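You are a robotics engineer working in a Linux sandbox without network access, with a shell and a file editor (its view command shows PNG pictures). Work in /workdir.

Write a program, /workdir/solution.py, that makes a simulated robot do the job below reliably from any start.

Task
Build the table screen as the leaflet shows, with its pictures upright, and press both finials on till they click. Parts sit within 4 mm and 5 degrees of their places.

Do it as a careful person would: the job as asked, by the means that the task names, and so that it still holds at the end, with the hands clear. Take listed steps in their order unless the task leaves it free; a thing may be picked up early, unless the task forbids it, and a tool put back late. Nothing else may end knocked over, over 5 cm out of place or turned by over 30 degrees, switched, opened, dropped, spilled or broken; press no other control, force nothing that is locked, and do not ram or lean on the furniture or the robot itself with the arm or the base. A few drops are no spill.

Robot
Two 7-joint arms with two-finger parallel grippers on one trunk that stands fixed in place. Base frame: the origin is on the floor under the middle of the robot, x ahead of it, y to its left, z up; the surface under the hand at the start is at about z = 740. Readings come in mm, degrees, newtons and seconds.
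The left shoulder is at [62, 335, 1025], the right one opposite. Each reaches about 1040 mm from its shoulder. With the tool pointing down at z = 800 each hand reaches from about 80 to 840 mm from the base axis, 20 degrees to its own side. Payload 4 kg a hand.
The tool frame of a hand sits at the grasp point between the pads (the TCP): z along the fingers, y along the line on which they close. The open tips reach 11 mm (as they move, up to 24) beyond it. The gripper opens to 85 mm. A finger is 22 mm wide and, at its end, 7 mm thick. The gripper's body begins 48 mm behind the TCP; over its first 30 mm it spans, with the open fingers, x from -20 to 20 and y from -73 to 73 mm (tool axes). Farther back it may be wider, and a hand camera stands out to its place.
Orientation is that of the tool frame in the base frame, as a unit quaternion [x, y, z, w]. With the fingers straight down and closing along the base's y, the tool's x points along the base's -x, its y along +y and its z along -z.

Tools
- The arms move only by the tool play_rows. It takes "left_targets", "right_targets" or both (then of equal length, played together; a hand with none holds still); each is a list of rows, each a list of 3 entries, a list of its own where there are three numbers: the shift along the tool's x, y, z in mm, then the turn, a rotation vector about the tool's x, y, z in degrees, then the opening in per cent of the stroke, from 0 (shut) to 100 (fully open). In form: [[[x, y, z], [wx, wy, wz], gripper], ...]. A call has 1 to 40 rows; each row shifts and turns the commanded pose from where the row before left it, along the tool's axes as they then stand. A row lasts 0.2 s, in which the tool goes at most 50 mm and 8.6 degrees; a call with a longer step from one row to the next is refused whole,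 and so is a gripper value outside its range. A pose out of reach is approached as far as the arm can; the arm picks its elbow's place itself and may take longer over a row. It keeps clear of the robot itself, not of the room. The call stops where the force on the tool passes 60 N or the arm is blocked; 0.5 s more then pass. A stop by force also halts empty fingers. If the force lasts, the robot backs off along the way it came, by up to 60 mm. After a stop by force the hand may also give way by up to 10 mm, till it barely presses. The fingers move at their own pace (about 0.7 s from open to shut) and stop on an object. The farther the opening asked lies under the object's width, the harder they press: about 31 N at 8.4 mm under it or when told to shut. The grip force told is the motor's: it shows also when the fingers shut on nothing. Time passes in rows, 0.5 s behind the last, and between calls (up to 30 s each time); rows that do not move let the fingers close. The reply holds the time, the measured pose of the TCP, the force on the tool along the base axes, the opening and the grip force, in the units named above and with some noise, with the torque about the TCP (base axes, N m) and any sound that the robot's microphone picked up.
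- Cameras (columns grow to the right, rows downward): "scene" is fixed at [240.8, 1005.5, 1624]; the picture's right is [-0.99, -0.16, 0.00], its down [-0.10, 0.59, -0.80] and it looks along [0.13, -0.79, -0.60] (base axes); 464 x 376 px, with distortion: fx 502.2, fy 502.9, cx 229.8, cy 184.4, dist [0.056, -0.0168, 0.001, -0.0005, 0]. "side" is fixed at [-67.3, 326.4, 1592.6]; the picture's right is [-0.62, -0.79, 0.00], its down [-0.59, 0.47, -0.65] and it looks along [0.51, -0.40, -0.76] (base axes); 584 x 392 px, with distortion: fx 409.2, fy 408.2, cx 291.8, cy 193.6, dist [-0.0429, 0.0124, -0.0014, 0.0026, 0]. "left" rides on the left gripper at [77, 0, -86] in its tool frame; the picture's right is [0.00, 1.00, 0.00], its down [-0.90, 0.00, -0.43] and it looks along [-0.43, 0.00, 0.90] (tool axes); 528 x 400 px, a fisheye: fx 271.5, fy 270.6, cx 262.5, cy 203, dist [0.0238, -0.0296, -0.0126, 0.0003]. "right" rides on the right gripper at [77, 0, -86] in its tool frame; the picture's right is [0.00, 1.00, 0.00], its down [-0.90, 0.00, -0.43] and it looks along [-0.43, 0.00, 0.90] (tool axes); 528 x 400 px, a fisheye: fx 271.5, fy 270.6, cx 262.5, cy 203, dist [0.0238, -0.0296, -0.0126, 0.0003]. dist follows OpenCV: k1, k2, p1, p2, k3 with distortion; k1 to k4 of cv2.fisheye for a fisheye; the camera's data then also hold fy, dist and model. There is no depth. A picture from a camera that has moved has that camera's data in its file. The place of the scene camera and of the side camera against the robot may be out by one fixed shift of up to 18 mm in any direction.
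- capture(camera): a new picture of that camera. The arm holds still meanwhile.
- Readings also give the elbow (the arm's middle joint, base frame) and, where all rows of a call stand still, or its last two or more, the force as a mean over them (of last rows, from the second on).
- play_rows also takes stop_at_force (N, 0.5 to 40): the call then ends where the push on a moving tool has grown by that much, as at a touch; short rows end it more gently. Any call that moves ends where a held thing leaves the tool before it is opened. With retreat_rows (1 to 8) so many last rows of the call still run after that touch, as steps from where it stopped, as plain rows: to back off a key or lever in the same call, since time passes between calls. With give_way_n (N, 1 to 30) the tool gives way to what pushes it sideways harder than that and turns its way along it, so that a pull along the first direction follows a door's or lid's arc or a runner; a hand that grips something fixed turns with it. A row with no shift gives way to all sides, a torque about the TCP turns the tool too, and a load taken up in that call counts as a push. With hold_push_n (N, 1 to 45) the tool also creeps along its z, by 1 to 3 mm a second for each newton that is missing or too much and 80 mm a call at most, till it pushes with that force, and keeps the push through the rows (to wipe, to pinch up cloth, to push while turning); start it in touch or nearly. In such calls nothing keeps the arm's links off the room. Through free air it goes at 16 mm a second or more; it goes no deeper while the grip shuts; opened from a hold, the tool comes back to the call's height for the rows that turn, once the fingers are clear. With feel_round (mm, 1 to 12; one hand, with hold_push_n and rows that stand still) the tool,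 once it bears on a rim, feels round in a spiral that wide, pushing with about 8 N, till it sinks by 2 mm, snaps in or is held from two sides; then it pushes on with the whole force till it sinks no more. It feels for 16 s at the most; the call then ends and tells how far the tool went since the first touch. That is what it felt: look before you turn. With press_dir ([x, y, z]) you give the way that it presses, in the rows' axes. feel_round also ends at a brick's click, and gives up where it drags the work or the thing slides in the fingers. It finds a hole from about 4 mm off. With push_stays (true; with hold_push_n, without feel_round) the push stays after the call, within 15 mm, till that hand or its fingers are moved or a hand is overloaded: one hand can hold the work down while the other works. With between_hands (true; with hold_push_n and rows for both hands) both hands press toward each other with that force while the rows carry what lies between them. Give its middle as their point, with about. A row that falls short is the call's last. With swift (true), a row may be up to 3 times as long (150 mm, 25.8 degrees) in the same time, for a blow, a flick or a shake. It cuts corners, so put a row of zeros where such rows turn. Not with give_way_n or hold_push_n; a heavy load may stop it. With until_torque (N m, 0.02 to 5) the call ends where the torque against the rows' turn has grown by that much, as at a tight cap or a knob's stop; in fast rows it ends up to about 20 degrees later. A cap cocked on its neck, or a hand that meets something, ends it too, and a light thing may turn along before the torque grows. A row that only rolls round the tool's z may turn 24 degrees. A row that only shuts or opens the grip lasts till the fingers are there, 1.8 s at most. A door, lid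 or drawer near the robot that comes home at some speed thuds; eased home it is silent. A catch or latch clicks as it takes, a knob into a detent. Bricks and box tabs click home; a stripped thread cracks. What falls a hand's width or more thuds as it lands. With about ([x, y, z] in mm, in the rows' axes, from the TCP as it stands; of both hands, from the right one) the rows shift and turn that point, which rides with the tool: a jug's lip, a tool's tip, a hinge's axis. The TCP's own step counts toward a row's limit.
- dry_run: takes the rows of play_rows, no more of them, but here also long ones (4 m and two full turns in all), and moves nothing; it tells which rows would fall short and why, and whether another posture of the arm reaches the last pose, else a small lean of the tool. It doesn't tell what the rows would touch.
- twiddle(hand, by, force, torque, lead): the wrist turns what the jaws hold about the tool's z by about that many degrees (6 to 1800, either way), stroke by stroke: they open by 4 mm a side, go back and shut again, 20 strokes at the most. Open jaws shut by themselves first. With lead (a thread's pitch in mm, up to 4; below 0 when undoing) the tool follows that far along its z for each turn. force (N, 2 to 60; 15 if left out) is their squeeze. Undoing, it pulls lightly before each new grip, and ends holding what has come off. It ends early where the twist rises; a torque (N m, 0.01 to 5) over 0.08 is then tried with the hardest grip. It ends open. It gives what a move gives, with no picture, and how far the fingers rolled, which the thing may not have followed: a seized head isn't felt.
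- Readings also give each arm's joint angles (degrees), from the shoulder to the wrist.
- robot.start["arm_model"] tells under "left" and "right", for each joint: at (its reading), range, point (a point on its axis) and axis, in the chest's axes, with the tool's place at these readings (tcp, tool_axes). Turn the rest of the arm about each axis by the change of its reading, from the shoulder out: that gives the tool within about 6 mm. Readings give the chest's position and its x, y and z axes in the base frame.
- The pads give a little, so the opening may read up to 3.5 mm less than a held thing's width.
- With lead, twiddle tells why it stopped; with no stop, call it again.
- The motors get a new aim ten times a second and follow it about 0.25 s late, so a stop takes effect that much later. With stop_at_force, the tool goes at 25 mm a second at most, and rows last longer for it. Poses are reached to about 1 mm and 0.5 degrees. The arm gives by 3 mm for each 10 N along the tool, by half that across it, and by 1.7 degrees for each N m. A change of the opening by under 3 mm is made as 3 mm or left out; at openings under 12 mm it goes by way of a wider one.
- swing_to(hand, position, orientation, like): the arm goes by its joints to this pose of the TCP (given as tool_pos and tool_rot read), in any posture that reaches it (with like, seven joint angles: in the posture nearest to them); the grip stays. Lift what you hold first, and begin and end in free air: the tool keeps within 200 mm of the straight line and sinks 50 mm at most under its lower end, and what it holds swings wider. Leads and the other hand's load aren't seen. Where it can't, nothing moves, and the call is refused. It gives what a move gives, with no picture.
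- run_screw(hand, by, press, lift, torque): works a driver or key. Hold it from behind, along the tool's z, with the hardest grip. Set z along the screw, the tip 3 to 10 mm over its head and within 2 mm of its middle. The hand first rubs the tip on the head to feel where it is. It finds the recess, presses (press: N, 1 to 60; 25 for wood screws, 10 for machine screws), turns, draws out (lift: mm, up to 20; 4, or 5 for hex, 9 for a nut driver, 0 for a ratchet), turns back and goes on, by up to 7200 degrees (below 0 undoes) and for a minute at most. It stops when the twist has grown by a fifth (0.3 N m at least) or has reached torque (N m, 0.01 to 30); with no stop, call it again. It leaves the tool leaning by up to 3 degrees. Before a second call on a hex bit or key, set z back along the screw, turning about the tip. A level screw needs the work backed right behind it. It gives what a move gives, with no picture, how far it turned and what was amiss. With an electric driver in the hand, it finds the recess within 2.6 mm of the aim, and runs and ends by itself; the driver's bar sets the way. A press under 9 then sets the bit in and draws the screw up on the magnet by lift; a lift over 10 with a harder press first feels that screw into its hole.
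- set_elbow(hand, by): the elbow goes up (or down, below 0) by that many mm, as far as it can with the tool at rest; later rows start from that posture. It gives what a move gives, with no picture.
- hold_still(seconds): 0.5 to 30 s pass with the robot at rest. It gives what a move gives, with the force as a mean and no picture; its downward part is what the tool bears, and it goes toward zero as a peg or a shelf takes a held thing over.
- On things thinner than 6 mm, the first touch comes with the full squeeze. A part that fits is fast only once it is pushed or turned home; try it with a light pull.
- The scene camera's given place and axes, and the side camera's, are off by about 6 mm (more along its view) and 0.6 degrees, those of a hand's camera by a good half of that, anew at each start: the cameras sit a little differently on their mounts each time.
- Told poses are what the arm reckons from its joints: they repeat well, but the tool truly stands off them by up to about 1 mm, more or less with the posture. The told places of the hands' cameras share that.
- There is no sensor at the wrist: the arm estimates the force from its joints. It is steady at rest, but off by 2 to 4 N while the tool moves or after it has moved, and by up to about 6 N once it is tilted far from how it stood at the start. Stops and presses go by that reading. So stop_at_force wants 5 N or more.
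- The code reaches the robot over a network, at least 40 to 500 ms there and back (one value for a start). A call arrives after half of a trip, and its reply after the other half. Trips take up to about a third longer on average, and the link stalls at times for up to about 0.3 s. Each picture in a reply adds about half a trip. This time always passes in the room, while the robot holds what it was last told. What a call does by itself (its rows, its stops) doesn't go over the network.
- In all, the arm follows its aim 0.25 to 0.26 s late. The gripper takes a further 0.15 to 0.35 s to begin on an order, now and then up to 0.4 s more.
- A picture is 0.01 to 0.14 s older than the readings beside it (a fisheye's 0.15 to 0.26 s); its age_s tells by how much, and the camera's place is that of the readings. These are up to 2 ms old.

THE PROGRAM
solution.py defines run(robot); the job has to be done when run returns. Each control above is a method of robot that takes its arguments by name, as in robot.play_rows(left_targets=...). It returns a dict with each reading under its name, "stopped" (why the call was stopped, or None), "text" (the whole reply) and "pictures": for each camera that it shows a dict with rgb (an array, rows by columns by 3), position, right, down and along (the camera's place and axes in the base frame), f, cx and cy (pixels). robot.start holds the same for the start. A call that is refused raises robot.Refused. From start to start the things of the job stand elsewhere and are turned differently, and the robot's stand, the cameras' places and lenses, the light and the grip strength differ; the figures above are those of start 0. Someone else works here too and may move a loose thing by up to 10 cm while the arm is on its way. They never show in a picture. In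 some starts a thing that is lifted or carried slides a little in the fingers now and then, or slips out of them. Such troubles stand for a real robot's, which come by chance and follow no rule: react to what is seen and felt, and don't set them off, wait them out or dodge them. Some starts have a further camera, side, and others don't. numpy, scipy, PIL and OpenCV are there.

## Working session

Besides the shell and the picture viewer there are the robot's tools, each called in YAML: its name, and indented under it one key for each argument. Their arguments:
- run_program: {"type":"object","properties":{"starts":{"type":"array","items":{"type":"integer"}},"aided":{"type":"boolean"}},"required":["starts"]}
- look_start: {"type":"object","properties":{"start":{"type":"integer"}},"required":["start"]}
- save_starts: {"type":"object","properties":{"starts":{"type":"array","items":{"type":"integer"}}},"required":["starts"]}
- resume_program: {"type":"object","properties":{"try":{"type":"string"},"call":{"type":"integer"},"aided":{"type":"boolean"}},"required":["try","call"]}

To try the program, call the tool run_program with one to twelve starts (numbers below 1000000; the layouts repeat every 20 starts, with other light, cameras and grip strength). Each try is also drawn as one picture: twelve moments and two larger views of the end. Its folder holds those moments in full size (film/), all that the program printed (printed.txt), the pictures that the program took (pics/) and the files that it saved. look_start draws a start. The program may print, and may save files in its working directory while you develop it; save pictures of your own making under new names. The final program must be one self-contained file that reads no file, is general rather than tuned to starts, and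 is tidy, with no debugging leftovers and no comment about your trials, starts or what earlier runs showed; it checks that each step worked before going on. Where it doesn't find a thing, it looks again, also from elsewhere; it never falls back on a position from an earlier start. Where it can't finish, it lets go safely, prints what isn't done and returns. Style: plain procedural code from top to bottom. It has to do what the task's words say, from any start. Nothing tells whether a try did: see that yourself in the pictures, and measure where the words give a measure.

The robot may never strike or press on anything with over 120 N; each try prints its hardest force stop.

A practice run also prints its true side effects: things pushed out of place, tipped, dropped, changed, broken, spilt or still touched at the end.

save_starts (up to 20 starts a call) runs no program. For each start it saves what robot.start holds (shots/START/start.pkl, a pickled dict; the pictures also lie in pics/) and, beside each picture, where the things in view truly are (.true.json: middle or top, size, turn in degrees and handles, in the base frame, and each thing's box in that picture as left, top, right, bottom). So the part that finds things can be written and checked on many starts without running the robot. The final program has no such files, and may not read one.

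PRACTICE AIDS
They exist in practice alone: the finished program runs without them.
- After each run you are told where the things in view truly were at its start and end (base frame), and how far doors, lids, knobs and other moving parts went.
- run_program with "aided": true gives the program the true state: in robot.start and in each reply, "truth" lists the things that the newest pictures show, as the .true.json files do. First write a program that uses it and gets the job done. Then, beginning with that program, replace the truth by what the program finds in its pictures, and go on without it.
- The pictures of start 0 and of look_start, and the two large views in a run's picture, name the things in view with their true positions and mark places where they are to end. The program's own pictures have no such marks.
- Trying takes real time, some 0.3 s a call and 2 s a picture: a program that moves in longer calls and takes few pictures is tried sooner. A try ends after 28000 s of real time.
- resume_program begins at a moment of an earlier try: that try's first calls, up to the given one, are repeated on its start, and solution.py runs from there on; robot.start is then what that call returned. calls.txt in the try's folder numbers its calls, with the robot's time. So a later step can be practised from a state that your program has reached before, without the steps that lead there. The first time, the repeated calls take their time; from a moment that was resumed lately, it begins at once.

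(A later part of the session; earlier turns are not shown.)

```bash
cd /workdir; sed -n 340,412p src/c_motion.py; sed -n 1,105p src/d_finding.py
```

```text
def travel(robot, hand, goal, then=()):
    """Goes to a pose if there is a clear way. Tells whether it went."""
    if is_close_by(hand, goal, then):
        go(robot, hand, goal, 15)
        return True
    for refusals in range(3):
        way = next(islice(ways_to(hand, goal, then), refusals, None), None)
        if way is None:
            break
        start, top, first, second, above = way
        go(robot, hand, start)
        go(robot, hand, top)
        try:
            swing(robot, hand, first, second, above)
        except robot.Refused:
            continue
        go(robot, hand, goal)
        return True
    return False


def park(robot, hand, wanted=()):
    """Takes the hand up to its own side, away from the poses that the other one wants.
    Where no whole way can be planned, it first rises a little and leaves the joints to the robot."""
    for _ in range(3):
        for (x, y, z), yaw in product(PARKING, (100, 180, 0)):
            pose = tool_at(x, SIDE[hand] * y, z, SIDE[hand] * yaw)
            if clearance_along(hand, [pose], [hand_at(one, 85) for one in wanted]) > 40 and (
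                    max(gap(aimed(hand), pose)) < 3 or travel(robot, hand, pose)):
                return
        rise, others = line(aimed(hand), shift(z=50) @ aimed(hand), 5), obstacles(hand)
        if clearance_along(hand, rise, others) < min(10, clearance_along(hand, [aimed(hand)], others) - 2):
            break
        move(robot, hand, rise[-1], 8, stop_at_force=10)
    raise Trouble(f"the {hand} hand has no clear way out")


def reach(robot, hand, goal, then=()):
    """Travels to a pose; if need be the other hand makes way, and this one goes by way of its own side."""
    crowded, alone = (strain(hand, [goal, *then], others)
                      for others in (obstacles(hand), things_about(arms[hand]["held"])))
    if crowded < alone + 2 and travel(robot, hand, goal, then):
        return
    park(robot, OTHER[hand], [goal, *then])
    if travel(robot, hand, goal, then):
        return
    park(robot, hand)
    if not travel(robot, hand, goal, then):
        raise Trouble(f"the {hand} hand has no clear way")


def look(robot, *hands):
    """A view from each of these hands, once the arms are at rest."""
    reply = robot.hold_still(seconds=0.5)
    for hand in HANDS:
        after_move(hand, reply)
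    views = []
    for hand in hands:
        arm = arms[hand]
        view = make_view(robot.capture(camera=hand)["pictures"][hand], hand, arm["pose"], arm["width"])
        view["reading"] = arm["pose"]
        views.append(corrected(view))
        arm["bias"] = arm["pose"][:3, 3] - view["gripper"]["pose"][:3, 3]
    return views


def corrected(view):
    view["pose"] = view["told"] @ arms[view["hand"]]["lens"]
    view["gripper"]["pose"] = view["pose"] @ arms[view["hand"]]["fingers"]
    return view



# ---------------------------------------------------------------- finding things

MAIN_STUFF = {"post board": FELT, "panel board": FELT, "leaflet": PAPER, "finial": BRASS,
              "narrow panel": ENAMEL, "plum panel": ENAMEL}
WHOLE_TABLE = (170, 900), (-720, 720)
BACK_OF_TABLE = (480, 1100), (-600, 600)
ON_TABLE = np.array([8, 8, 0, 0, 0, 5.0])
MATCH = 0.38
SURE_MATCH = 0.52
CLOSE_MATCH = 0.7
chance = np.random.default_rng(0)


def grid(xs, ys, height):
    x, y = np.meshgrid(xs, ys)
    return np.dstack([x, y, np.full(x.shape, float(height))])


def learn_table_looks(view):
    pixels = project(view, grid(np.arange(350, 650, 8), np.arange(-450, 550, 8), TABLE))
    looks = sample(view["looks"], pixels)[in_picture(view, pixels) & (pixels[..., 1] < 235)]
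    low, high = np.percentile(looks[:, 2], [55, 90])
    arms[view["hand"]]["table looks"] = np.median(looks[(looks[:, 2] > low) & (looks[:, 2] < high)], axis=0)


def likeness(view, stuff):
    """For each pixel, from 0 to 1, how much it looks like this stuff."""
    _, red, yellow = (view["looks"] - arms[view["hand"]]["table looks"]).transpose(2, 0, 1)
    bright = view["looks"][..., 0] - np.percentile(view["looks"][:235, :, 0], 60)
    grey = np.minimum(-0.8 * yellow - 0.2, 2.5 - 1.5 * abs(red))
    level = {WOOD: red - 0.9, BRASS: (yellow - 0.7 * red - 1.7) / 1.5, FELT: np.minimum(grey, -1.2 * bright - 0.3),
             PAPER: np.minimum(grey, bright + 2), ENAMEL: np.maximum(-red - 0.9, -yellow - 3.5)}[stuff]
    return np.clip(level, 0, 1).astype(np.float32)


def find_wall(view):
    """The wall begins where the table's colour ends on the right."""
    ys = np.arange(-900, -380, 4)
    pixels = project(view, grid(np.arange(400, 600, 10), ys, TABLE))
    seen = in_picture(view, pixels).all(1)
    ys, yellow = ys[seen], np.median(sample(view["looks"], pixels)[seen, :, 2], axis=1)
    rise = yellow[6:] - yellow[:-6]
    return thing("wall", shift(0, ys[rise.argmax() + 3 if rise.max() > 0.6 else 0], TABLE))


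def unhidden(view, items):
    """The pixels in which neither the gripper nor one of the items shows."""
    rows, columns = view["rgb"].shape[:2]
    pixels = grid(np.arange(1.5, columns, 4), np.arange(1.5, rows, 4), 0)[..., :2]
    owner = cast(view["pose"][:3, 3], to_rays(view, pixels.reshape(-1, 2)), items + [view["gripper"]])[2]
    free = cv2.erode((owner < 0).reshape(pixels.shape[:2]).astype(np.float32), np.ones((2, 2)))
    return cv2.resize(free, (columns, rows))


def unexplained(kind, views):
    """For each view: how much each pixel looks like this kind of thing, and whether nothing known is there."""
    known = [item for item in scene if item["kind"] not in ("table", *(RACKS if kind not in RACKS else ()))]
    return [(view, likeness(view, MAIN_STUFF.get(kind, WOOD)), unhidden(view, known)) for view in views]


def coloured(kind, stuff):
    return np.isin(stuff, [ENAMEL, BRASS] if kind.endswith("panel") else [MAIN_STUFF.get(kind, WOOD), DARK])


def top_view(kind, rest, cell):
    """Points over and around a resting thing, with weights: above zero where its main stuff should show."""
    form = SHAPES[kind]
    pose = shift(*-carry(rest, form["middle"])[:2], -carry(rest, form["corners"])[:, 2].min()) @ rest
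    span = np.arange(-form["radius"] - 4 * cell, form["radius"] + 4 * cell, cell / 2)
    points, eye = grid(span, span, 0), 1e5 * UP
    distance, stuff, _ = (a.reshape(points.shape[:2]) for a in cast(eye, unit(points.reshape(-1, 3) - eye), [thing(kind, pose)]))
    inside = coloured(kind, stuff)
    away, nearest = distance_transform_edt(~inside, return_indices=True)
    points[..., 2] = (eye[2] - distance)[tuple(nearest)]
    inside &= points[..., 2] < 110
    around = (away > 1) & (away < 6) & (points[..., 2] < 110)
    return pose, points[inside | around], (inside / inside.sum() - 0.7 * around / around.sum())[inside | around]


def search(kind, views, area, count):
    """The poses in which a resting thing of this kind would best explain colours that nothing known explains."""
    cell = np.clip(SHAPES[kind]["radius"] / 28, 2, 10)
    xs, ys = (np.arange(*limits, cell) for limits in (BACK_OF_TABLE if kind == "leaflet" else area))
    images = unexplained(kind, views)

    @lru_cache(maxsize=None)
    def evidence(level):
        points, total, weight = grid(xs, ys, TABLE + BOARD / 2 + level * 2.5 * cell), 0.0, 0.1
        for view, like, free in images:
            pixels = project(view, points)
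            trust = sample(free, pixels) * in_picture(view, pixels) * (
                400 / np.linalg.norm(points - view["pose"][:3, 3], axis=-1)) ** 2
            total, weight = total + trust * sample(like, pixels), weight + trust
        return (total / weight).astype(np.float32)

    peaks = []
    for rest in RESTS.get(kind, [turn()]):
        pose, points, weights = top_view(kind, rest, cell)
        levels, half = np.round(points[:, 2] / (2.5 * cell)), int(np.linalg.norm(points[:, :2], axis=1).max() / cell) + 1
        for yaw in range(0, 360, 20 if kind == "finial" else 5):
            columns, rows = (np.round(carry(turn(z=yaw), points)[:, :2] / cell).astype(int) + half).T
            score = 0.0
            for level in np.unique(levels):
```

```bash
cd /workdir; cat src/e_grasping.py
```

```text
# ---------------------------------------------------------------- taking hold

X, Y, Z = np.eye(3)
LEANS = (0, 8, -8, 16, -16, 30, -30)
WIDE_LEANS = (0, 15, -15, 30, -30)
# Places to hold each part: a point in it, the line on which the fingers close, the ways they may come from,
# the width there, how far the fingertips pass the point, and how the hand may lean about the closing line.
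HOLDS = {
    "brace": [((-6, 0, 36), Y, [-Z], 10, (12,), LEANS + (60, -60, 90)), ((4.5, 0, 8), X, [Y, -Y], 45, (3,), (0,)),
              ((4, 0, 6), Y, [X, -X], 10, (4,), WIDE_LEANS)],
    "post": [((0, 0, 146), line, [-Z], 20, (14,), LEANS) for line in (X, Y)]
    + [((0, 0, z), line, [way, -way], 20, (7, 4), WIDE_LEANS) for z in (100, 60) for line, way in ((X, Y), (Y, X))],
    "narrow panel": [((0, 0, 30), Y, [-Z], 6, (6, 1), LEANS)] + [((x, 0, 20), Z, [Y, -Y], 40, (1.5,), (0,)) for x in (45, -45)],
    "middle rail": [((x, 0, 7), Y, [-Z, Z], 16.5, (4.5, 2.5), LEANS) for x in (0, 15, -15, 35, -35, 55, -55)]
    + [((x, 0, 7), Z, [Y, -Y], 14, (6,), (0,)) for x in (48, -48)],
    "plum panel": [((x, 0, 90), Y, [-Z], 6, (14,), LEANS) for x in (0, 45, -45)],
    "top rail": [((x, 0, 6), Y, [-Z], 22, (3.5, 1.5), LEANS) for x in (0, 25, -25, 55, -55)]
    + [((x, 0, 6), Z, [Y, -Y], 12, (7, 3), WIDE_LEANS[:3]) for x in (64, -64, 85, -85)],
    "finial": [((0, 0, z), Y, [X], 18, (7, 5), WIDE_LEANS) for z in (18, 15.5)] + [((0, 0, 12), Y, [-Z], 18, (9,), (0,))],
}
STAND_OFF = 65.0
failed_holds = []
failed_seatings = {hand: [] for hand in HANDS}


def count_near(pose, poses):
    return sum(np.all(np.array(gap(pose, one)) < (3, 10)) for one in poses)


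@lru_cache(maxsize=None)
def grasps(kind):
    """All the ways to hold a part, the best first: the tool's pose in the part, and the width held."""
    found = []
    for rank, (point, closing, ways, width, bites, leans) in enumerate(HOLDS[kind]):
        for way, lean, bite, side in product(ways, leans, bites, SIDES):
            along = carry(turn(*closing * lean), way)
            pose = frame(point + along * (bite - tip_reach(width)), along, side * closing)
            if clearance(hand_at(pose, width + 12), [thing(kind, np.eye(4))]) > 2:
                cost = 3 * rank + (leans.index(lean) + 1) // 2 + bites.index(bite) + 0.5 * (pose[2, 0] < -0.5)
                found.append({"cost": cost, "pose": pose, "width": width, "point": np.array(point, float), "rough": False})
    return sorted(found, key=lambda grasp: grasp["cost"])


def pinches(item):
    """Rough holds from above, the best first. They only serve to lift a part out of a tight spot."""
    found, others, half = [], things_about(item), item["shape"]["half"]
    points, lengthwise = carry(item["pose"], item["shape"]["points"]), heading(item["pose"][:3, half.argmax()])
    for yaw, aside, lean in product(range(0, 180, 15), (0, 0.25, -0.25, 0.5, -0.5), (0, 10, -10, 20, -20, 35, -35)):
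        tool = tool_at(*middle_of(item), lengthwise + yaw, lean) @ shift(aside * half.max())
        between = carry(inverse(tool), points)
        between = between[abs(between[:, 0]) < 11]
        if not len(between):
            continue
        first, second = (between[side * between[:, 1] > (side * between[:, 1]).max() - 0.7].mean(0) for side in SIDES)
        width, skew = np.ptp(between[:, 1]), np.linalg.norm(unit(second - first)[::2])
        if width > 70 or skew > 0.4 or max(abs(first[0]), abs(second[0])) > 9.5:
            continue
        for bite in (7, 5, 3):
            pose = tool @ shift(0, (first[1] + second[1]) / 2, max(first[2], second[2]) + bite - tip_reach(width))
            room = clearance(hand_at(pose, width + 8), others)
            if room > 0.8 and clearance(hand_at(pose, width + 8), [item]) > 2:
                cost = 10 * skew + 8 * abs(aside) + abs(lean) / 10 - bite - 2 * min(room, 4)
                found += [{"cost": cost, "pose": inverse(item["pose"]) @ pose @ same, "width": width,
                           "point": item["shape"]["middle"], "rough": True} for same in HALF_TURNS]
    return sorted(found, key=lambda grasp: grasp["cost"])


def present_grasp(hand):
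    return {"pose": inverse(arms[hand]["grip"]), "width": arms[hand]["width"], "rough": False}


def grasp_pose(item, grasp):
    """The tool's pose for a grasp of a part as it lies, with the fingers closing on a level line."""
    pose = item["pose"] @ grasp["pose"]
    point, closing = carry(item["pose"], grasp["point"]), pose[:3, 1]
    if abs(closing[2]) > 0.4:
        return pose
    levelling = turn(*np.degrees(np.cross(closing, unit(closing * [1, 1, 0]))))
    return shift(*point) @ levelling @ shift(*-point) @ pose


def way_in(pose):
    return [pose @ shift(z=-back) for back in (0, 12, 25, 45, STAND_OFF)]


def open_above(pose, width, others):
    """Whether the hand can come straight down to a pose."""
    return all(clearance(hand_at(shift(z=up) @ pose, width), others) > 4.5 for up in range(0, 240, 30))


def room_to_take(hand, item, grasp):
    """The opening with which the hand can get at a part in this way and how awkward that is, or None."""
    pose, others = grasp_pose(item, grasp), things_about(item)
    if pose[2, 2] > -0.5 or clearance(hand_at(pose, grasp["width"]), others) < 0.8:
        return None
    failures = sum(count_near(pose @ same, failed_holds) for same in HALF_TURNS)
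    for spare in (16, 10, 6):
        opening, above = grasp["width"] + spare, [way_in(pose)[-1], shift(z=55) @ pose]
        if all(clearance(hand_at(one, opening), others) > 1.2 for one in way_in(pose)):
            effort = strain(hand, [above[0], pose, above[1]], others) + (16 - spare) / 4 + 6 * failures
            return (opening, effort) if effort < np.inf and all(open_above(one, opening, others) for one in above) else None
    return None


def hands_for(item):
    return HANDS if middle_of(item)[1] > 0 else HANDS[::-1]


def around(item, margin):
    return [(value - margin, value + margin) for value in middle_of(item)[:2]]


def find_again(item, find):
    """Puts a loose part where find() has it. Tells how far it is from where it was supposed to be; infinite if lost."""
    supposed = item["pose"]
    scene[:] = things_about(item)
    found = find()
    scene.append(item)
    if not found:
        return np.inf, np.inf
    item["pose"] = found["pose"] if item["kind"] == "finial" else likest(found, supposed)
    return gap(*(pose @ shift(*item["shape"]["middle"]) for pose in (supposed, item["pose"])))


def look_closely(robot, hand, item):
    views = look(robot, hand)
    return find_again(item, lambda: best_match(item["kind"], views, [item["pose"]]))


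def tell_apart(item, views):
    """The best fit of a part near where it was, with all the ways round tried that look nearly the same."""
    kind, middle = item["kind"], shift(*item["shape"]["middle"])
    found = find_loose(kind, views, [item["pose"]], around(item, 130))
    return found and best_match(kind, views, [found["pose"] @ middle @ other @ inverse(middle)
                                              for other in NEARLY_ALIKE.get(kind, [turn()])])


def viewpoints(item):
    """Hands with three poses each from which they see a loose part close below them."""
    middle, others = middle_of(item), things_about(item)
    for height, hand, yaw in product((75, 120, 190, 280), hands_for(item), (0, 45, -45, 90, -90, 135, -135, 180)):
        above = tool_at(*middle + height * UP, yaw)
        poses = [above, above @ shift(-77, 65), above @ shift(-77, -65)]
        eyes = [(pose @ inverse(arms[hand]["fingers"]))[:3, 3] for pose in poses]
        if (clearance_along(hand, poses + line(*poses[1:], 3), scene) > 20 and strain(hand, poses, others) < 4 and all(
                cast(eye, unit(middle - eye)[None], others)[0][0] > np.linalg.norm(middle - eye) - 10 for eye in eyes)):
            yield hand, poses


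def look_around(robot, item):
    """Finds a loose part anew from three sides, with no trust in how it was thought to lie."""
    hand, poses = next(viewpoints(item), (None, None))
    if hand is None:
        return
    reach(robot, hand, poses[0], poses[1:])
    views = []
    for pose in poses:
        go(robot, hand, pose)
        views += look(robot, hand)
    if find_again(item, lambda: tell_apart(item, views))[0] == np.inf:
        raise Trouble(f"the {item['kind']} is no longer where it was")


def stop_pressing(robot, hand):
    if gap(aimed(hand), where(hand))[0] > 2:
        move(robot, hand, where(hand), 4)


def let_go(robot, hand, opening=None, rise=0):
    """Opens a little, rises if asked to, and draws back along the fingers."""
    arm = arms[hand]
    arm["held"] = None
    stop_pressing(robot, hand)
    set_opening(robot, hand, opening or min(85.0, arm["width"] + 12))
    go(robot, hand, shift(z=rise) @ aimed(hand), 4)
    move(robot, hand, aimed(hand) @ shift(z=-STAND_OFF), 8, stop_at_force=10)


def close_on(robot, hand, item, grasp, pose):
    """Goes in, shuts the fingers and checks the width that they hold."""
    arm, opening = arms[hand], arms[hand]["opening"]
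    try:
        go(robot, hand, pose @ shift(z=-20), 8, stop_at_force=10)
        go(robot, hand, pose, 3, stop_at_force=8)
        set_opening(robot, hand, 0)
        if not (4 if grasp["rough"] else grasp["width"] - 3.5) < arm["width"] < grasp["width"] + 2.5:
            raise Trouble(f"the {hand} hand holds {arm['width']:.0f} mm, which is not the {item['kind']}")
    except Trouble:
        failed_holds.append(pose)
        let_go(robot, hand, opening)
        raise
    arm["held"], arm["grip"], arm["first grip"] = item, inverse(grasp["pose"]), inverse(grasp["pose"])


def in_rack(item):
    return any(kind == item["kind"] and gap(item["pose"], board["pose"] @ slot)[0] < 10 and item["pose"][2, 2] > 0.99
               for board in scene for kind, slot in RACKS.get(board["kind"], ()))


def pick_up(robot, item, choose):
    """Takes a part with the hand and the grasp that choose() gives, chosen anew if it lies otherwise than thought."""
    kind = item["kind"]
    unsure = not in_rack(item)
    for _ in range(5):
        if unsure:
            look_around(robot, item)
        hand, grasp, opening = choose()
        pose = grasp_pose(item, grasp)
        set_opening(robot, hand, opening)
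        failed_holds.append(pose)
        reach(robot, hand, way_in(pose)[-1], [pose, shift(z=55) @ pose])
        failed_holds.pop()
        racked = in_rack(item)
        distance, angle = look_closely(robot, hand, item)
        unsure = distance > 8 or angle > 15
        if unsure and racked:
            raise Trouble(f"the {kind} is no longer where it was")
        room = not unsure and room_to_take(hand, item, grasp)
        if room:
            pose = grasp_pose(item, grasp)
            if room[0] < opening:
                set_opening(robot, hand, room[0])
            go(robot, hand, pose @ shift(z=10 - STAND_OFF), 10)
            close_on(robot, hand, item, grasp, pose)
            if move(robot, hand, shift(z=55) @ pose, 5, stop_at_force=20)["stopped"]:
                move(robot, hand, pose, 2, stop_at_force=6)
                let_go(robot, hand, opening)
                raise Trouble(f"the {kind} did not come up with the hand")
            return hand, grasp
    raise Trouble(f"the {kind} could not be made out")


def places_to_lay(hand):
    """Poses, the nearest first, in which the hand, pointing down, rests its part on a level spot with room around."""
    arm, others = arms[hand], things_about(arms[hand]["held"])
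    spots = grid(np.arange(400, 660, 40), np.arange(-480, 500, 40), TABLE).reshape(-1, 3)
    for spot in spots[np.argsort(np.linalg.norm(spots - where(hand)[:3, 3], axis=1))]:
        for yaw in (0, 90, 180, -90):
            tool = tool_at(*spot, heading(-where(hand)[:3, 0]) + yaw)
            corners = carry(tool @ arm["grip"], arm["held"]["shape"]["points"][::4])
            ground = (corners[:, None] + grid((-30, 0, 30), (-30, 0, 30), 0).reshape(-1, 3)).reshape(-1, 3)
            ground[:, 2], eye = TABLE, spot + 1e5 * UP
            heights = eye[2] - cast(eye, unit(ground - eye), others)[0]
            lowest = min(corners[:, 2].min() - 0.3, TABLE - tip_reach(arm["width"]) - 1)
            pose = shift(z=heights.max() - lowest) @ tool
            if (np.ptp(heights) < 1 and heights.max() < TABLE + BOARD + 1
                    and clearance(hand_at(pose, arm["width"] + 12), others) > 0.5
                    and open_above(shift(z=15) @ pose, arm["width"] + 12, others)
                    and reachable(hand, way_in(pose)[::-4], others)):
                yield pose


def lay_down(robot, hand, suits):
    """Lays the held part down, if possible at a place that suits."""
    item, grip = arms[hand]["held"], arms[hand]["grip"]
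    held_at = item["pose"]
    places = list(islice(places_to_lay(hand), 40))
    if not places:
        raise Trouble(f"there is no room to lay the {item['kind']} down")
    for pose in places + places[:1]:
        item["pose"] = pose @ grip
        if suits():
            break
    item["pose"] = held_at
    reach(robot, hand, shift(z=45) @ pose, [pose])
    move(robot, hand, pose, 3, stop_at_force=8)
    let_go(robot, hand)
```

```bash
cd /workdir; cat src/f_building.py
```

```text
# ---------------------------------------------------------------- putting parts in

# The heights over its seat at which each part is first lined up, and at which it meets its counterpart.
ARRIVAL = {"brace": 52, "post": 115, "narrow panel": 197, "middle rail": 157, "plum panel": 143, "top rail": 60, "finial": 42}
MOUTH = {"brace": 13.7, "post": 19.7, "narrow panel": 160, "middle rail": 120, "plum panel": 106, "top rail": 22.5, "finial": 10.5}
# The hand cannot follow these two all the way between the posts; they slide the rest down their grooves.
SLIDES_DOWN = {"narrow panel": 50, "middle rail": 35}
# How far a part may be from its supposed pose between the pads, and in its seat.
IN_THE_FINGERS = np.array([3, 0.2, 3, 0.3, 5, 0.2])
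IN_ITS_SEAT = np.array([0.3, 0.3, 0.2, 0.2, 0.2, 0.2])
BETWEEN_CAMERAS = np.array([2, 2, 2, 0.15, 0.15, 0.15])
PADS = shift(z=14)


def lowest_lift(kind, pose, width, others):
    """How near to its seat the hand can bring a part without touching anything, or None if not near enough."""
    def free(lift):
        return all(clearance(hand_at(shift(z=lift) @ pose, opening), others) > (4 if kind in SLIDES_DOWN else 2.5)
                   for opening in (width + 12, width))

    lowest = SLIDES_DOWN.get(kind, 0)
    if not all(free(lowest + more) for more in (0, 10, 20)):
        return None
    for step in (8, 2):
        while lowest >= step and free(lowest - step):
            lowest -= step
    return lowest


def way_to_seat(hand, item, seat, grasp):
    """Of the seat's like poses, the one in which this hand best puts the part in; the drop that is left
    and how awkward it all is. None if the hand cannot do it."""
    kind, others, base, ways = item["kind"], things_about(item), the_base()["pose"], []
    seats = [] if grasp["rough"] else [seat @ same for same in ALIKE.get(kind, [turn()])]
    for way in sorted(seats, key=lambda one: (base @ one @ grasp["pose"])[:3, 2] @ [-0.5, SIDE[hand], 0]):
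        pose = base @ way @ grasp["pose"]
        if len(ways) == 3 or pose[2, 2] > 0.3 or clearance(hand_at(way_in(pose)[-1], grasp["width"] + 12), others) < 3:
            continue
        drop, failures = lowest_lift(kind, pose, grasp["width"], others), count_near(pose, failed_seatings[hand])
        if drop is not None and failures < 3:
            effort = strain(hand, [shift(z=ARRIVAL[kind]) @ pose, *way_in(shift(z=drop) @ pose)[::4]], others)
            if effort < np.inf:
                ways.append((way, drop, effort + drop / 4 + 3 * failures))
    return min(ways, key=lambda way: way[2], default=None)


def takeovers(giver, item, seat, hold):
    """The grasps in which the other hand could take a part from this hold and then seat it."""
    def apart(first, second):
        return distance_between(first, second, 3) > 2.5

    giving = hand_at(hold["pose"], hold["width"] + 12)
    for grasp in [] if hold["rough"] else grasps(item["kind"]):
        taking = hand_at(grasp["pose"], grasp["width"] + 12)
        if (apart(hand_at(hold["pose"], hold["width"]), hand_at(grasp["pose"], grasp["width"]))
                and all(apart(giving, dict(taking, pose=pose)) for pose in way_in(grasp["pose"]))
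                and all(apart(taking, dict(giving, pose=pose)) for pose in way_in(hold["pose"])[1:])
                and way_to_seat(OTHER[giver], item, seat, grasp)):
            yield grasp


def ways_to_take(item, holds):
    return [(grasp["cost"] + extra, hand, grasp) for extra, hand in zip((0, 4), hands_for(item)) for grasp in holds]


def direct_grasp(item, seat):
    """The best (hand, grasp, opening) for taking a part and seating it without a change of hold, or None."""
    best, least = None, np.inf
    for cost, hand, grasp in ways_to_take(item, grasps(item["kind"])):
        room = cost < least and room_to_take(hand, item, grasp)
        way = room and cost + room[1] < least and way_to_seat(hand, item, seat, grasp)
        if way and cost + room[1] + way[2] < least:
            best, least = (hand, grasp, room[0]), cost + room[1] + way[2]
    return best


def open_grasps(item, holds):
    """Some (hand, grasp, opening) with which a part can be taken, the best first."""
    rooms = ((cost, hand, grasp, room_to_take(hand, item, grasp)) for cost, hand, grasp in ways_to_take(item, holds))
    found = islice((one for one in rooms if one[3]), 40)
    return [(hand, grasp, room[0]) for _, hand, grasp, room in sorted(found, key=lambda one: one[0] + 3 * one[3][1])]


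def choose_grasp(item, seat):
    """A direct grasp; else one from which the other hand can take over; else any that is good for moving the part."""
    choice = direct_grasp(item, seat)
    if choice:
        return choice
    choices = open_grasps(item, grasps(item["kind"]))
    for hand, grasp, opening in choices[:8]:
        if next(takeovers(hand, item, seat, grasp), None):
            return hand, grasp, opening
    choices = [one for one in choices if grasp_pose(item, one[1])[2, 2] < -0.98] or open_grasps(item, pinches(item))
    if not choices:
        raise Trouble(f"there is no way to take the {item['kind']}")
    return choices[0]


def watching_poses(hand, point, across):
    """Poses from which this hand's camera sees a point, best from along a level line through it."""
    poses = []
    for swerve in range(0, 360, 20):
        for elevation, cost in ((28, 0), (42, 1), (14, 1.5), (55, 3)):
            towards_eye = carry(turn(z=heading(across) + swerve) @ turn(y=-elevation), X)
            for distance in (200, 250, 310):
                for roll in (0, 90, -90, 180):
                    camera = frame(point + distance * towards_eye, -towards_eye, UP) @ turn(z=roll) @ turn(x=-6)
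                    pose = camera @ arms[hand]["fingers"]
                    away = np.linalg.norm(wrist_at(pose) - arms[hand]["points"][1] - [250, 0, 0])
                    poses.append((cost + 5 * np.sin(np.radians(swerve)) ** 2 + distance / 40 + abs(roll) / 180
                                  + max(0, away - 250) / 60, pose))
    return [pose for _, pose in sorted(poses, key=lambda pair: pair[0])]


def watch(robot, hand, item, point, coming):
    """Brings the free hand to where it sees the held part meet its counterpart, clear of the poses to come."""
    holder, others = OTHER[hand], obstacles(hand)
    others += [hand_at(pose, arms[holder]["width"] + 12) for pose in coming]
    points = carry(item["pose"], item["shape"]["points"][::3])
    points = points[np.argsort(np.linalg.norm(points - point, axis=1))[:len(points) * 2 // 3]]
    points = np.vstack([points, points - [0, 0, 30]])
    blockers = [one for one in things_about(item) if one["kind"] != "base"] + [hand_at(where(holder), arms[holder]["width"])]
    arms[hand]["offset"] = None
    if arms[hand]["opening"] < 85:
        set_opening(robot, hand, 85.0)
    for most_hidden, most_strain in ((0.25, 3), (0.25, 9), (0.5, 9)):
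        tried = 0
        for pose in watching_poses(hand, point, where(holder)[:3, 1]):
            if tried == 6 or SIDE[hand] * (wrist_at(pose) - wrist_at(where(holder)))[1] < 40:
                continue
            eye = (pose @ inverse(arms[hand]["fingers"]))[:3, 3]
            hidden = cast(eye, unit(points - eye), blockers)[0] < np.linalg.norm(points - eye, axis=1) - 12
            if hidden.mean() < most_hidden and clearance_along(hand, [pose], others) > 20 and strain(
                    hand, [pose], others) < most_strain:
                if travel(robot, hand, pose):
                    return
                tried += 1
        park(robot, hand)
    raise Trouble(f"the {hand} hand finds no place to watch from")


def fit_frame(views, rounds, loose=(), between=BETWEEN_CAMERAS):
    """Fits the base with its parts and the second camera, and with them some (part, pivot, spread) that have play."""
    whole = [the_base()] + seated()
    freedoms = [([item], pivot, spread) for item, pivot, spread in loose]
    freedoms += [(whole, the_base()["pose"], [2, 2, 0.5, 0.08, 0.08, 1]), (views[1:], None, between)]
    items = whole + [item for item, _, _ in loose if not among(item, whole)]
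    return fit(views, items, scene + [view["gripper"] for view in views], freedoms, rounds)


def look_at_frame(robot, hand):
    """Both hands' views, with the base and its parts found in them as this hand's camera sees the world.

    As long as the watching hand stays where it is, so does the small offset between the two cameras."""
    views, watcher = look(robot, hand, OTHER[hand]), arms[OTHER[hand]]
    for _ in range(3):
        supposed, told = the_base()["pose"], views[1]["pose"]
        set_base(supposed)
        if watcher["offset"] is None:
            shares = fit_frame(views, ((9, 6, 4), (3, 2)))
        else:
            views[1]["pose"] = told @ watcher["offset"]
            shares = fit_frame(views, ((4, 3), (2, 2)), between=BETWEEN_CAMERAS / 4)
        if max(shares[0], np.mean(sorted(shares)[-3:])) > (0.38 if watcher["offset"] is None else 0.5):
            if watcher["offset"] is None:
                watcher["offset"] = inverse(told) @ views[1]["pose"]
            return views
        set_base(supposed)
        views = [corrected(view) for view in views]
        if watcher["offset"] is None and not find_base(views, around(the_base(), 260)):
            break
        watcher["offset"] = None
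    raise Trouble("the base is not where it was")


def between_pads(hand, pose):
    """The pose nearest to this one that a part can take by sliding and turning between the pads."""
    pads, first = where(hand) @ PADS, inverse(PADS) @ arms[hand]["first grip"]
    return pads @ nudge(step_between(pads, pose @ inverse(first)) * [1, 0, 1, 0, 1, 0]) @ first


def measure_in_hand(robot, hand, item):
    """Learns where the frame is and how the part sits in the fingers. Tells whether that is much as supposed."""
    views, arm = look_at_frame(robot, hand), arms[hand]
    pads, supposed = where(hand) @ PADS, between_pads(hand, where(hand) @ arm["grip"])
    slides = [(0, down, 0) for down in (0, 7, 14, 21, 28, -7)]
    wider = list(product((0, 5, -5), (0, 7, 14, 21, 28, -7, -14, -21, -28), (0,))) + list(
        product((0,), (0, 7, 14, 21), (10, -10, 22, -22)))
    for changes in (slides, wider):
        guesses = [pads @ shift(x, 0, z) @ turn(y=angle) @ inverse(pads) @ supposed for x, z, angle in changes]
        share = best_of(views, item, guesses, (pads, IN_THE_FINGERS))
        if share > 0.58:
            break
    if share < 0.3:
        item["pose"] = supposed
        raise Trouble(f"the {item['kind']} cannot be made out in the hand")
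    item["pose"] = between_pads(hand, item["pose"])
    fit_frame(views, ((3, 2, 2),), [(item, pads, IN_THE_FINGERS)] + [(part, None, IN_ITS_SEAT) for part in seated()],
              BETWEEN_CAMERAS / 4)
    arm["grip"] = inverse(where(hand)) @ item["pose"]
    distance, angle = gap(inverse(supposed) @ pads, inverse(item["pose"]) @ pads)
    return distance < 7 and angle < 10


def over_seat(seat, lift):
    """The pose of a part so high over its seat. What goes between or onto the posts follows their lean."""
    base, posts = the_base()["pose"], [part for part in seated() if part["kind"] == "post"]
    if len(posts) < 2:
        return shift(z=lift) @ base @ seat
    level = min(seat[2, 3] + lift - 33, 180) * UP
    due = np.array([carry(post["seat"], level) for post in posts])
    lean = np.array([carry(inverse(base) @ post["pose"], level) for post in posts]) - due
    slope = (lean[1] - lean[0]) / (due[1, 0] - due[0, 0])
    x, y, _ = lean.mean(0) + slope * seat[0, 3] + seat[:3, 3]
    return base @ shift(x, y, lift) @ turn(z=np.degrees(slope[1])) @ shift(-seat[0, 3]) @ seat


def tool_over(hand, seat, lift, aside=np.eye(4)):
    return over_seat(seat, lift) @ aside @ inverse(arms[hand]["grip"])


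def misfit(item, pose):
    """How far the part's foot is from that of a pose, across and upward, and by what angle it is turned."""
    offset = item["pose"][:3, 3] - pose[:3, 3]
    angle = np.degrees(np.arccos(min(1.0, item["pose"][2, 2]))) if item["kind"] == "finial" else gap(item["pose"], pose)[1]
    return np.linalg.norm(offset[:2]), offset[2], angle


def half_length(item):
    return 80 if item["shape"]["half"][0] > 50 else 8


def slant(item):
    """How far the ends of the part's foot are above and below its middle."""
    return half_length(item) * abs(item["pose"][2, 0])


def height_left(item, seat):
    """How far the higher end of the part's foot is over its seat."""
    return misfit(item, the_base()["pose"] @ seat)[1] + slant(item)


def line_up(robot, hand, item, seat, lift, aside=np.eye(4)):
    """Holds the part over its seat and corrects the hand till the pictures show it there."""
    for _ in range(4):
        if not measure_in_hand(robot, hand, item):
            raise Trouble(f"the {item['kind']} has slid in the fingers")
        across, up, angle = misfit(item, over_seat(seat, lift))
        if across > 20:
            raise Trouble("the base has been moved")
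        go(robot, hand, tool_over(hand, seat, lift, aside), 4, stop_at_force=10)
        if across < 3 and abs(up) < 4 and angle < (5 if item["kind"] == "finial" else 2):
            return
    raise Trouble(f"the {item['kind']} does not line up")


def enter(robot, hand, item, seat):
    """Lowers the part a little way into its counterpart. Where it meets the rim, it tries again beside, in a spiral."""
    kind, mouth = item["kind"], MOUTH[item["kind"]]
    for attempt in range(16):
        radius = 0.6 * np.sqrt(max(0, attempt - 1))
        twist = min(1.5, np.degrees(radius / half_length(item))) * np.sin(1.7 * attempt)
        aside = shift(*carry(turn(z=137.5 * attempt), radius * X)) @ turn(z=twist)
        line_up(robot, hand, item, seat, mouth + 6, aside)
        move(robot, hand, tool_over(hand, seat, mouth - 6, aside), 1.5, stop_at_force=7)
        if height_left(item, seat) < mouth - 3:
            measure_in_hand(robot, hand, item)
            if height_left(item, seat) < mouth - 3:
                return
        lower_end = misfit(item, over_seat(seat, 0))[1] - slant(item)
        go(robot, hand, shift(z=max(8, mouth + 6 - lower_end)) @ aimed(hand), 3)
    raise Trouble(f"the {kind} does not find its way in")


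def slide_home(robot, hand, item, seat, drop):
    for force, beyond in ((8, 1.5), (14, 6), (20, 11)):
        move(robot, hand, tool_over(hand, seat, drop or -beyond), 2, stop_at_force=force)
        if height_left(item, seat) < drop + 2.5:
            return
        measure_in_hand(robot, hand, item)


def press_till_click(robot, hand, seat):
    """The arm gives under load, so the hand is sent further and further beyond the seat."""
    for beyond in range(7, 40, 5):
        move(robot, hand, tool_over(hand, seat, -beyond), 1, stop_at_force=20)
        if clicked():
            return
        if arms[hand]["force"][2] > 36:
            break
    raise Trouble("the finial does not click")


def check_seat(robot, hand, item, seat):
    item["pose"] = the_base()["pose"] @ seat
    if not sits_in(look_at_frame(robot, hand), item, seat):
        raise Trouble(f"the {item['kind']} does not sit in its place")


def seat_part(robot, hand, item, seat, drop):
    """Takes the held part to its seat, puts it in, lets go and looks whether it sits."""
    kind, seated_pose = item["kind"], the_base()["pose"] @ seat @ inverse(arms[hand]["grip"])
    lifts = [ARRIVAL[kind], 69, MOUTH[kind] + 6] if kind == "post" else [ARRIVAL[kind], MOUTH[kind] + 6]
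    watched = over_seat(seat, MOUTH[kind] + (55 if kind == "post" else 10))[:3, 3]
    coming = way_in(tool_over(hand, seat, drop))[::4]
    failed_seatings[hand].append(seated_pose)
    reach(robot, hand, tool_over(hand, seat, ARRIVAL[kind]), coming)
    watch(robot, OTHER[hand], item, watched, coming)
    sounds.clear()
    try:
        for lift, lower in zip(lifts, lifts[1:]):
            line_up(robot, hand, item, seat, lift)
            go(robot, hand, tool_over(hand, seat, lower), 3, stop_at_force=8)
        enter(robot, hand, item, seat)
        if kind == "finial":
            press_till_click(robot, hand, seat)
        else:
            slide_home(robot, hand, item, seat, drop)
    except Trouble:
        stop_pressing(robot, hand)
        if arms[hand]["held"] and height_left(item, seat) < ARRIVAL[kind]:
            move(robot, hand, shift(z=ARRIVAL[kind] - height_left(item, seat)) @ aimed(hand), 3, stop_at_force=10)
        raise
    failed_seatings[hand].pop()
    let_go(robot, hand, rise=12)
    check_seat(robot, hand, item, seat)


def meeting_poses(giver, item, grasp):
    """Poses of a held part at which both hands can hold it, leaning in from their own sides."""
    taker, hold, others = OTHER[giver], inverse(arms[giver]["grip"]), things_about(item)
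    own, new = hold[:3, 2], grasp["pose"][:3, 2]
    between = frame((hold[:3, 3] + grasp["pose"][:3, 3]) / 2, own + new, own - new)
    for z, y, x, yaw, lean in product((860, 950, 1060), (0, 130, -130, 250, -250), (520, 440, 600), (0, 30, -30), (0, 25)):
        pose = shift(x, y, z) @ turn(z=yaw) @ turn(y=-lean) @ frame((0, 0, 0), -Z, Y if giver == "right" else -Y) @ inverse(between)
        giving, taking = ([pose @ one @ shift(z=-back) for back in (0, 1.6 * STAND_OFF)] for one in (hold, grasp["pose"]))
        if clearance(dict(item, pose=pose), others) < 30 or min(clearance(hand_at(one, 50), others) for one in giving + taking) < 30:
            continue
        joints = next(postures(giver, giving, others), None)
        if joints is not None and strain(giver, giving, others) + strain(taker, taking[::-1], others + limbs(giver, joints)) < 5:
            yield pose


def hand_over(robot, giver, item, seat):
    """Passes the part to the other hand in a grasp that is good for seating it. Tells whether there was one."""
    taker = OTHER[giver]
    for grasp in islice(takeovers(giver, item, seat, present_grasp(giver)), 6):
        pose = next(meeting_poses(giver, item, grasp), None)
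        if pose is None:
            continue
        giving = way_in(pose @ inverse(arms[giver]["grip"]))[::4]
        reach(robot, giver, giving[0], giving[1:])
        set_opening(robot, taker, grasp["width"] + 12)
        taking = item["pose"] @ grasp["pose"]
        if not travel(robot, taker, taking @ shift(z=-1.6 * STAND_OFF), [taking]):
            park(robot, taker)
            if not travel(robot, taker, taking @ shift(z=-1.6 * STAND_OFF), [taking]):
                raise Trouble(f"the {taker} hand cannot get at the {item['kind']}")
        for back in (STAND_OFF, STAND_OFF - 20):
            go(robot, taker, item["pose"] @ grasp["pose"] @ shift(z=-back), 10, stop_at_force=10)
            views = look(robot, taker, giver)
            if fit(views, [item], scene + [view["gripper"] for view in views], [
                    ([item], where(giver) @ PADS, [3, 1.2, 3, 3, 5, 3]), (views[1:], None, BETWEEN_CAMERAS)])[0] < 0.3:
                raise Trouble(f"the {item['kind']} cannot be made out in the hand")
            arms[giver]["grip"] = inverse(where(giver)) @ item["pose"]
        close_on(robot, taker, item, grasp, item["pose"] @ grasp["pose"])
        let_go(robot, giver)
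        go(robot, giver, aimed(giver) @ shift(z=-50), 15)
        return True
    return False


def fit_part(robot, kind, seat):
    """Gets a part of this kind into a hand that can seat it, and seats it."""
    for _ in range(5):
        if holder():
            hand = holder()
            item, grasp = arms[hand]["held"], present_grasp(hand)
        else:
            loose = [item for item in of_kind(kind) if "seat" not in item]
            if not loose:
                raise Trouble(f"no {kind} is to be seen")
            in_the_way = [item for item in loose if clearance(item, [the_base()] + seated()) < 10]
            item = next((item for item in in_the_way or loose if direct_grasp(item, seat)), (in_the_way or loose)[0])
            hand, grasp = pick_up(robot, item, lambda: choose_grasp(item, seat))
        way = way_to_seat(hand, item, seat, grasp)
        if way:
            seat_part(robot, hand, item, *way[:2])
            return
        if grasp["rough"] or not hand_over(robot, hand, item, seat):
            lay_down(robot, hand, lambda: direct_grasp(item, seat))
    raise Trouble(f"no hand can bring the {kind} to its seat")


def build(robot):
    """Works through the leaflet; after a mishap it looks afresh and goes on from what it sees."""
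    mishaps, must_look = 0, True
    while len(seated()) < len(SEATS) and mishaps < 10:
        done = len(seated())
        try:
            if must_look:
                survey(robot, (0, 0, 25, -25)[mishaps % 4])
            else:
                fit_part(robot, *SEATS[done])
            mishaps, must_look = mishaps * (len(seated()) == done), False
        except (Trouble, robot.Refused) as trouble:
            print(f"Trying again: {trouble}")
            mishaps += 1
            must_look = must_look or holder() is None or mishaps % 3 == 0


def finish(robot):
    """Leaves both hands empty and clear of the work."""
    for hand in HANDS:
        try:
            if arms[hand]["held"]:
                lay_down(robot, hand, lambda: True)
            park(robot, hand)
        except (Trouble, robot.Refused) as trouble:
            print(f"While clearing away: {trouble}")


def run(robot):
    set_up_arms(robot.start)
    views = [make_view(robot.start["pictures"][hand], hand, where(hand), arms[hand]["width"]) for hand in HANDS]
    for view in views:
        learn_table_looks(view)
    scene[:] = [thing("table", shift(z=TABLE)), thing("mast", shift(z=TABLE)), find_wall(views[1])]
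    build(robot)
    finish(robot)
    missing = [kind for kind, _ in SEATS[len(seated()):]]
    print(f"Not done: {', '.join(missing)}" if missing else "The screen is built.")
```

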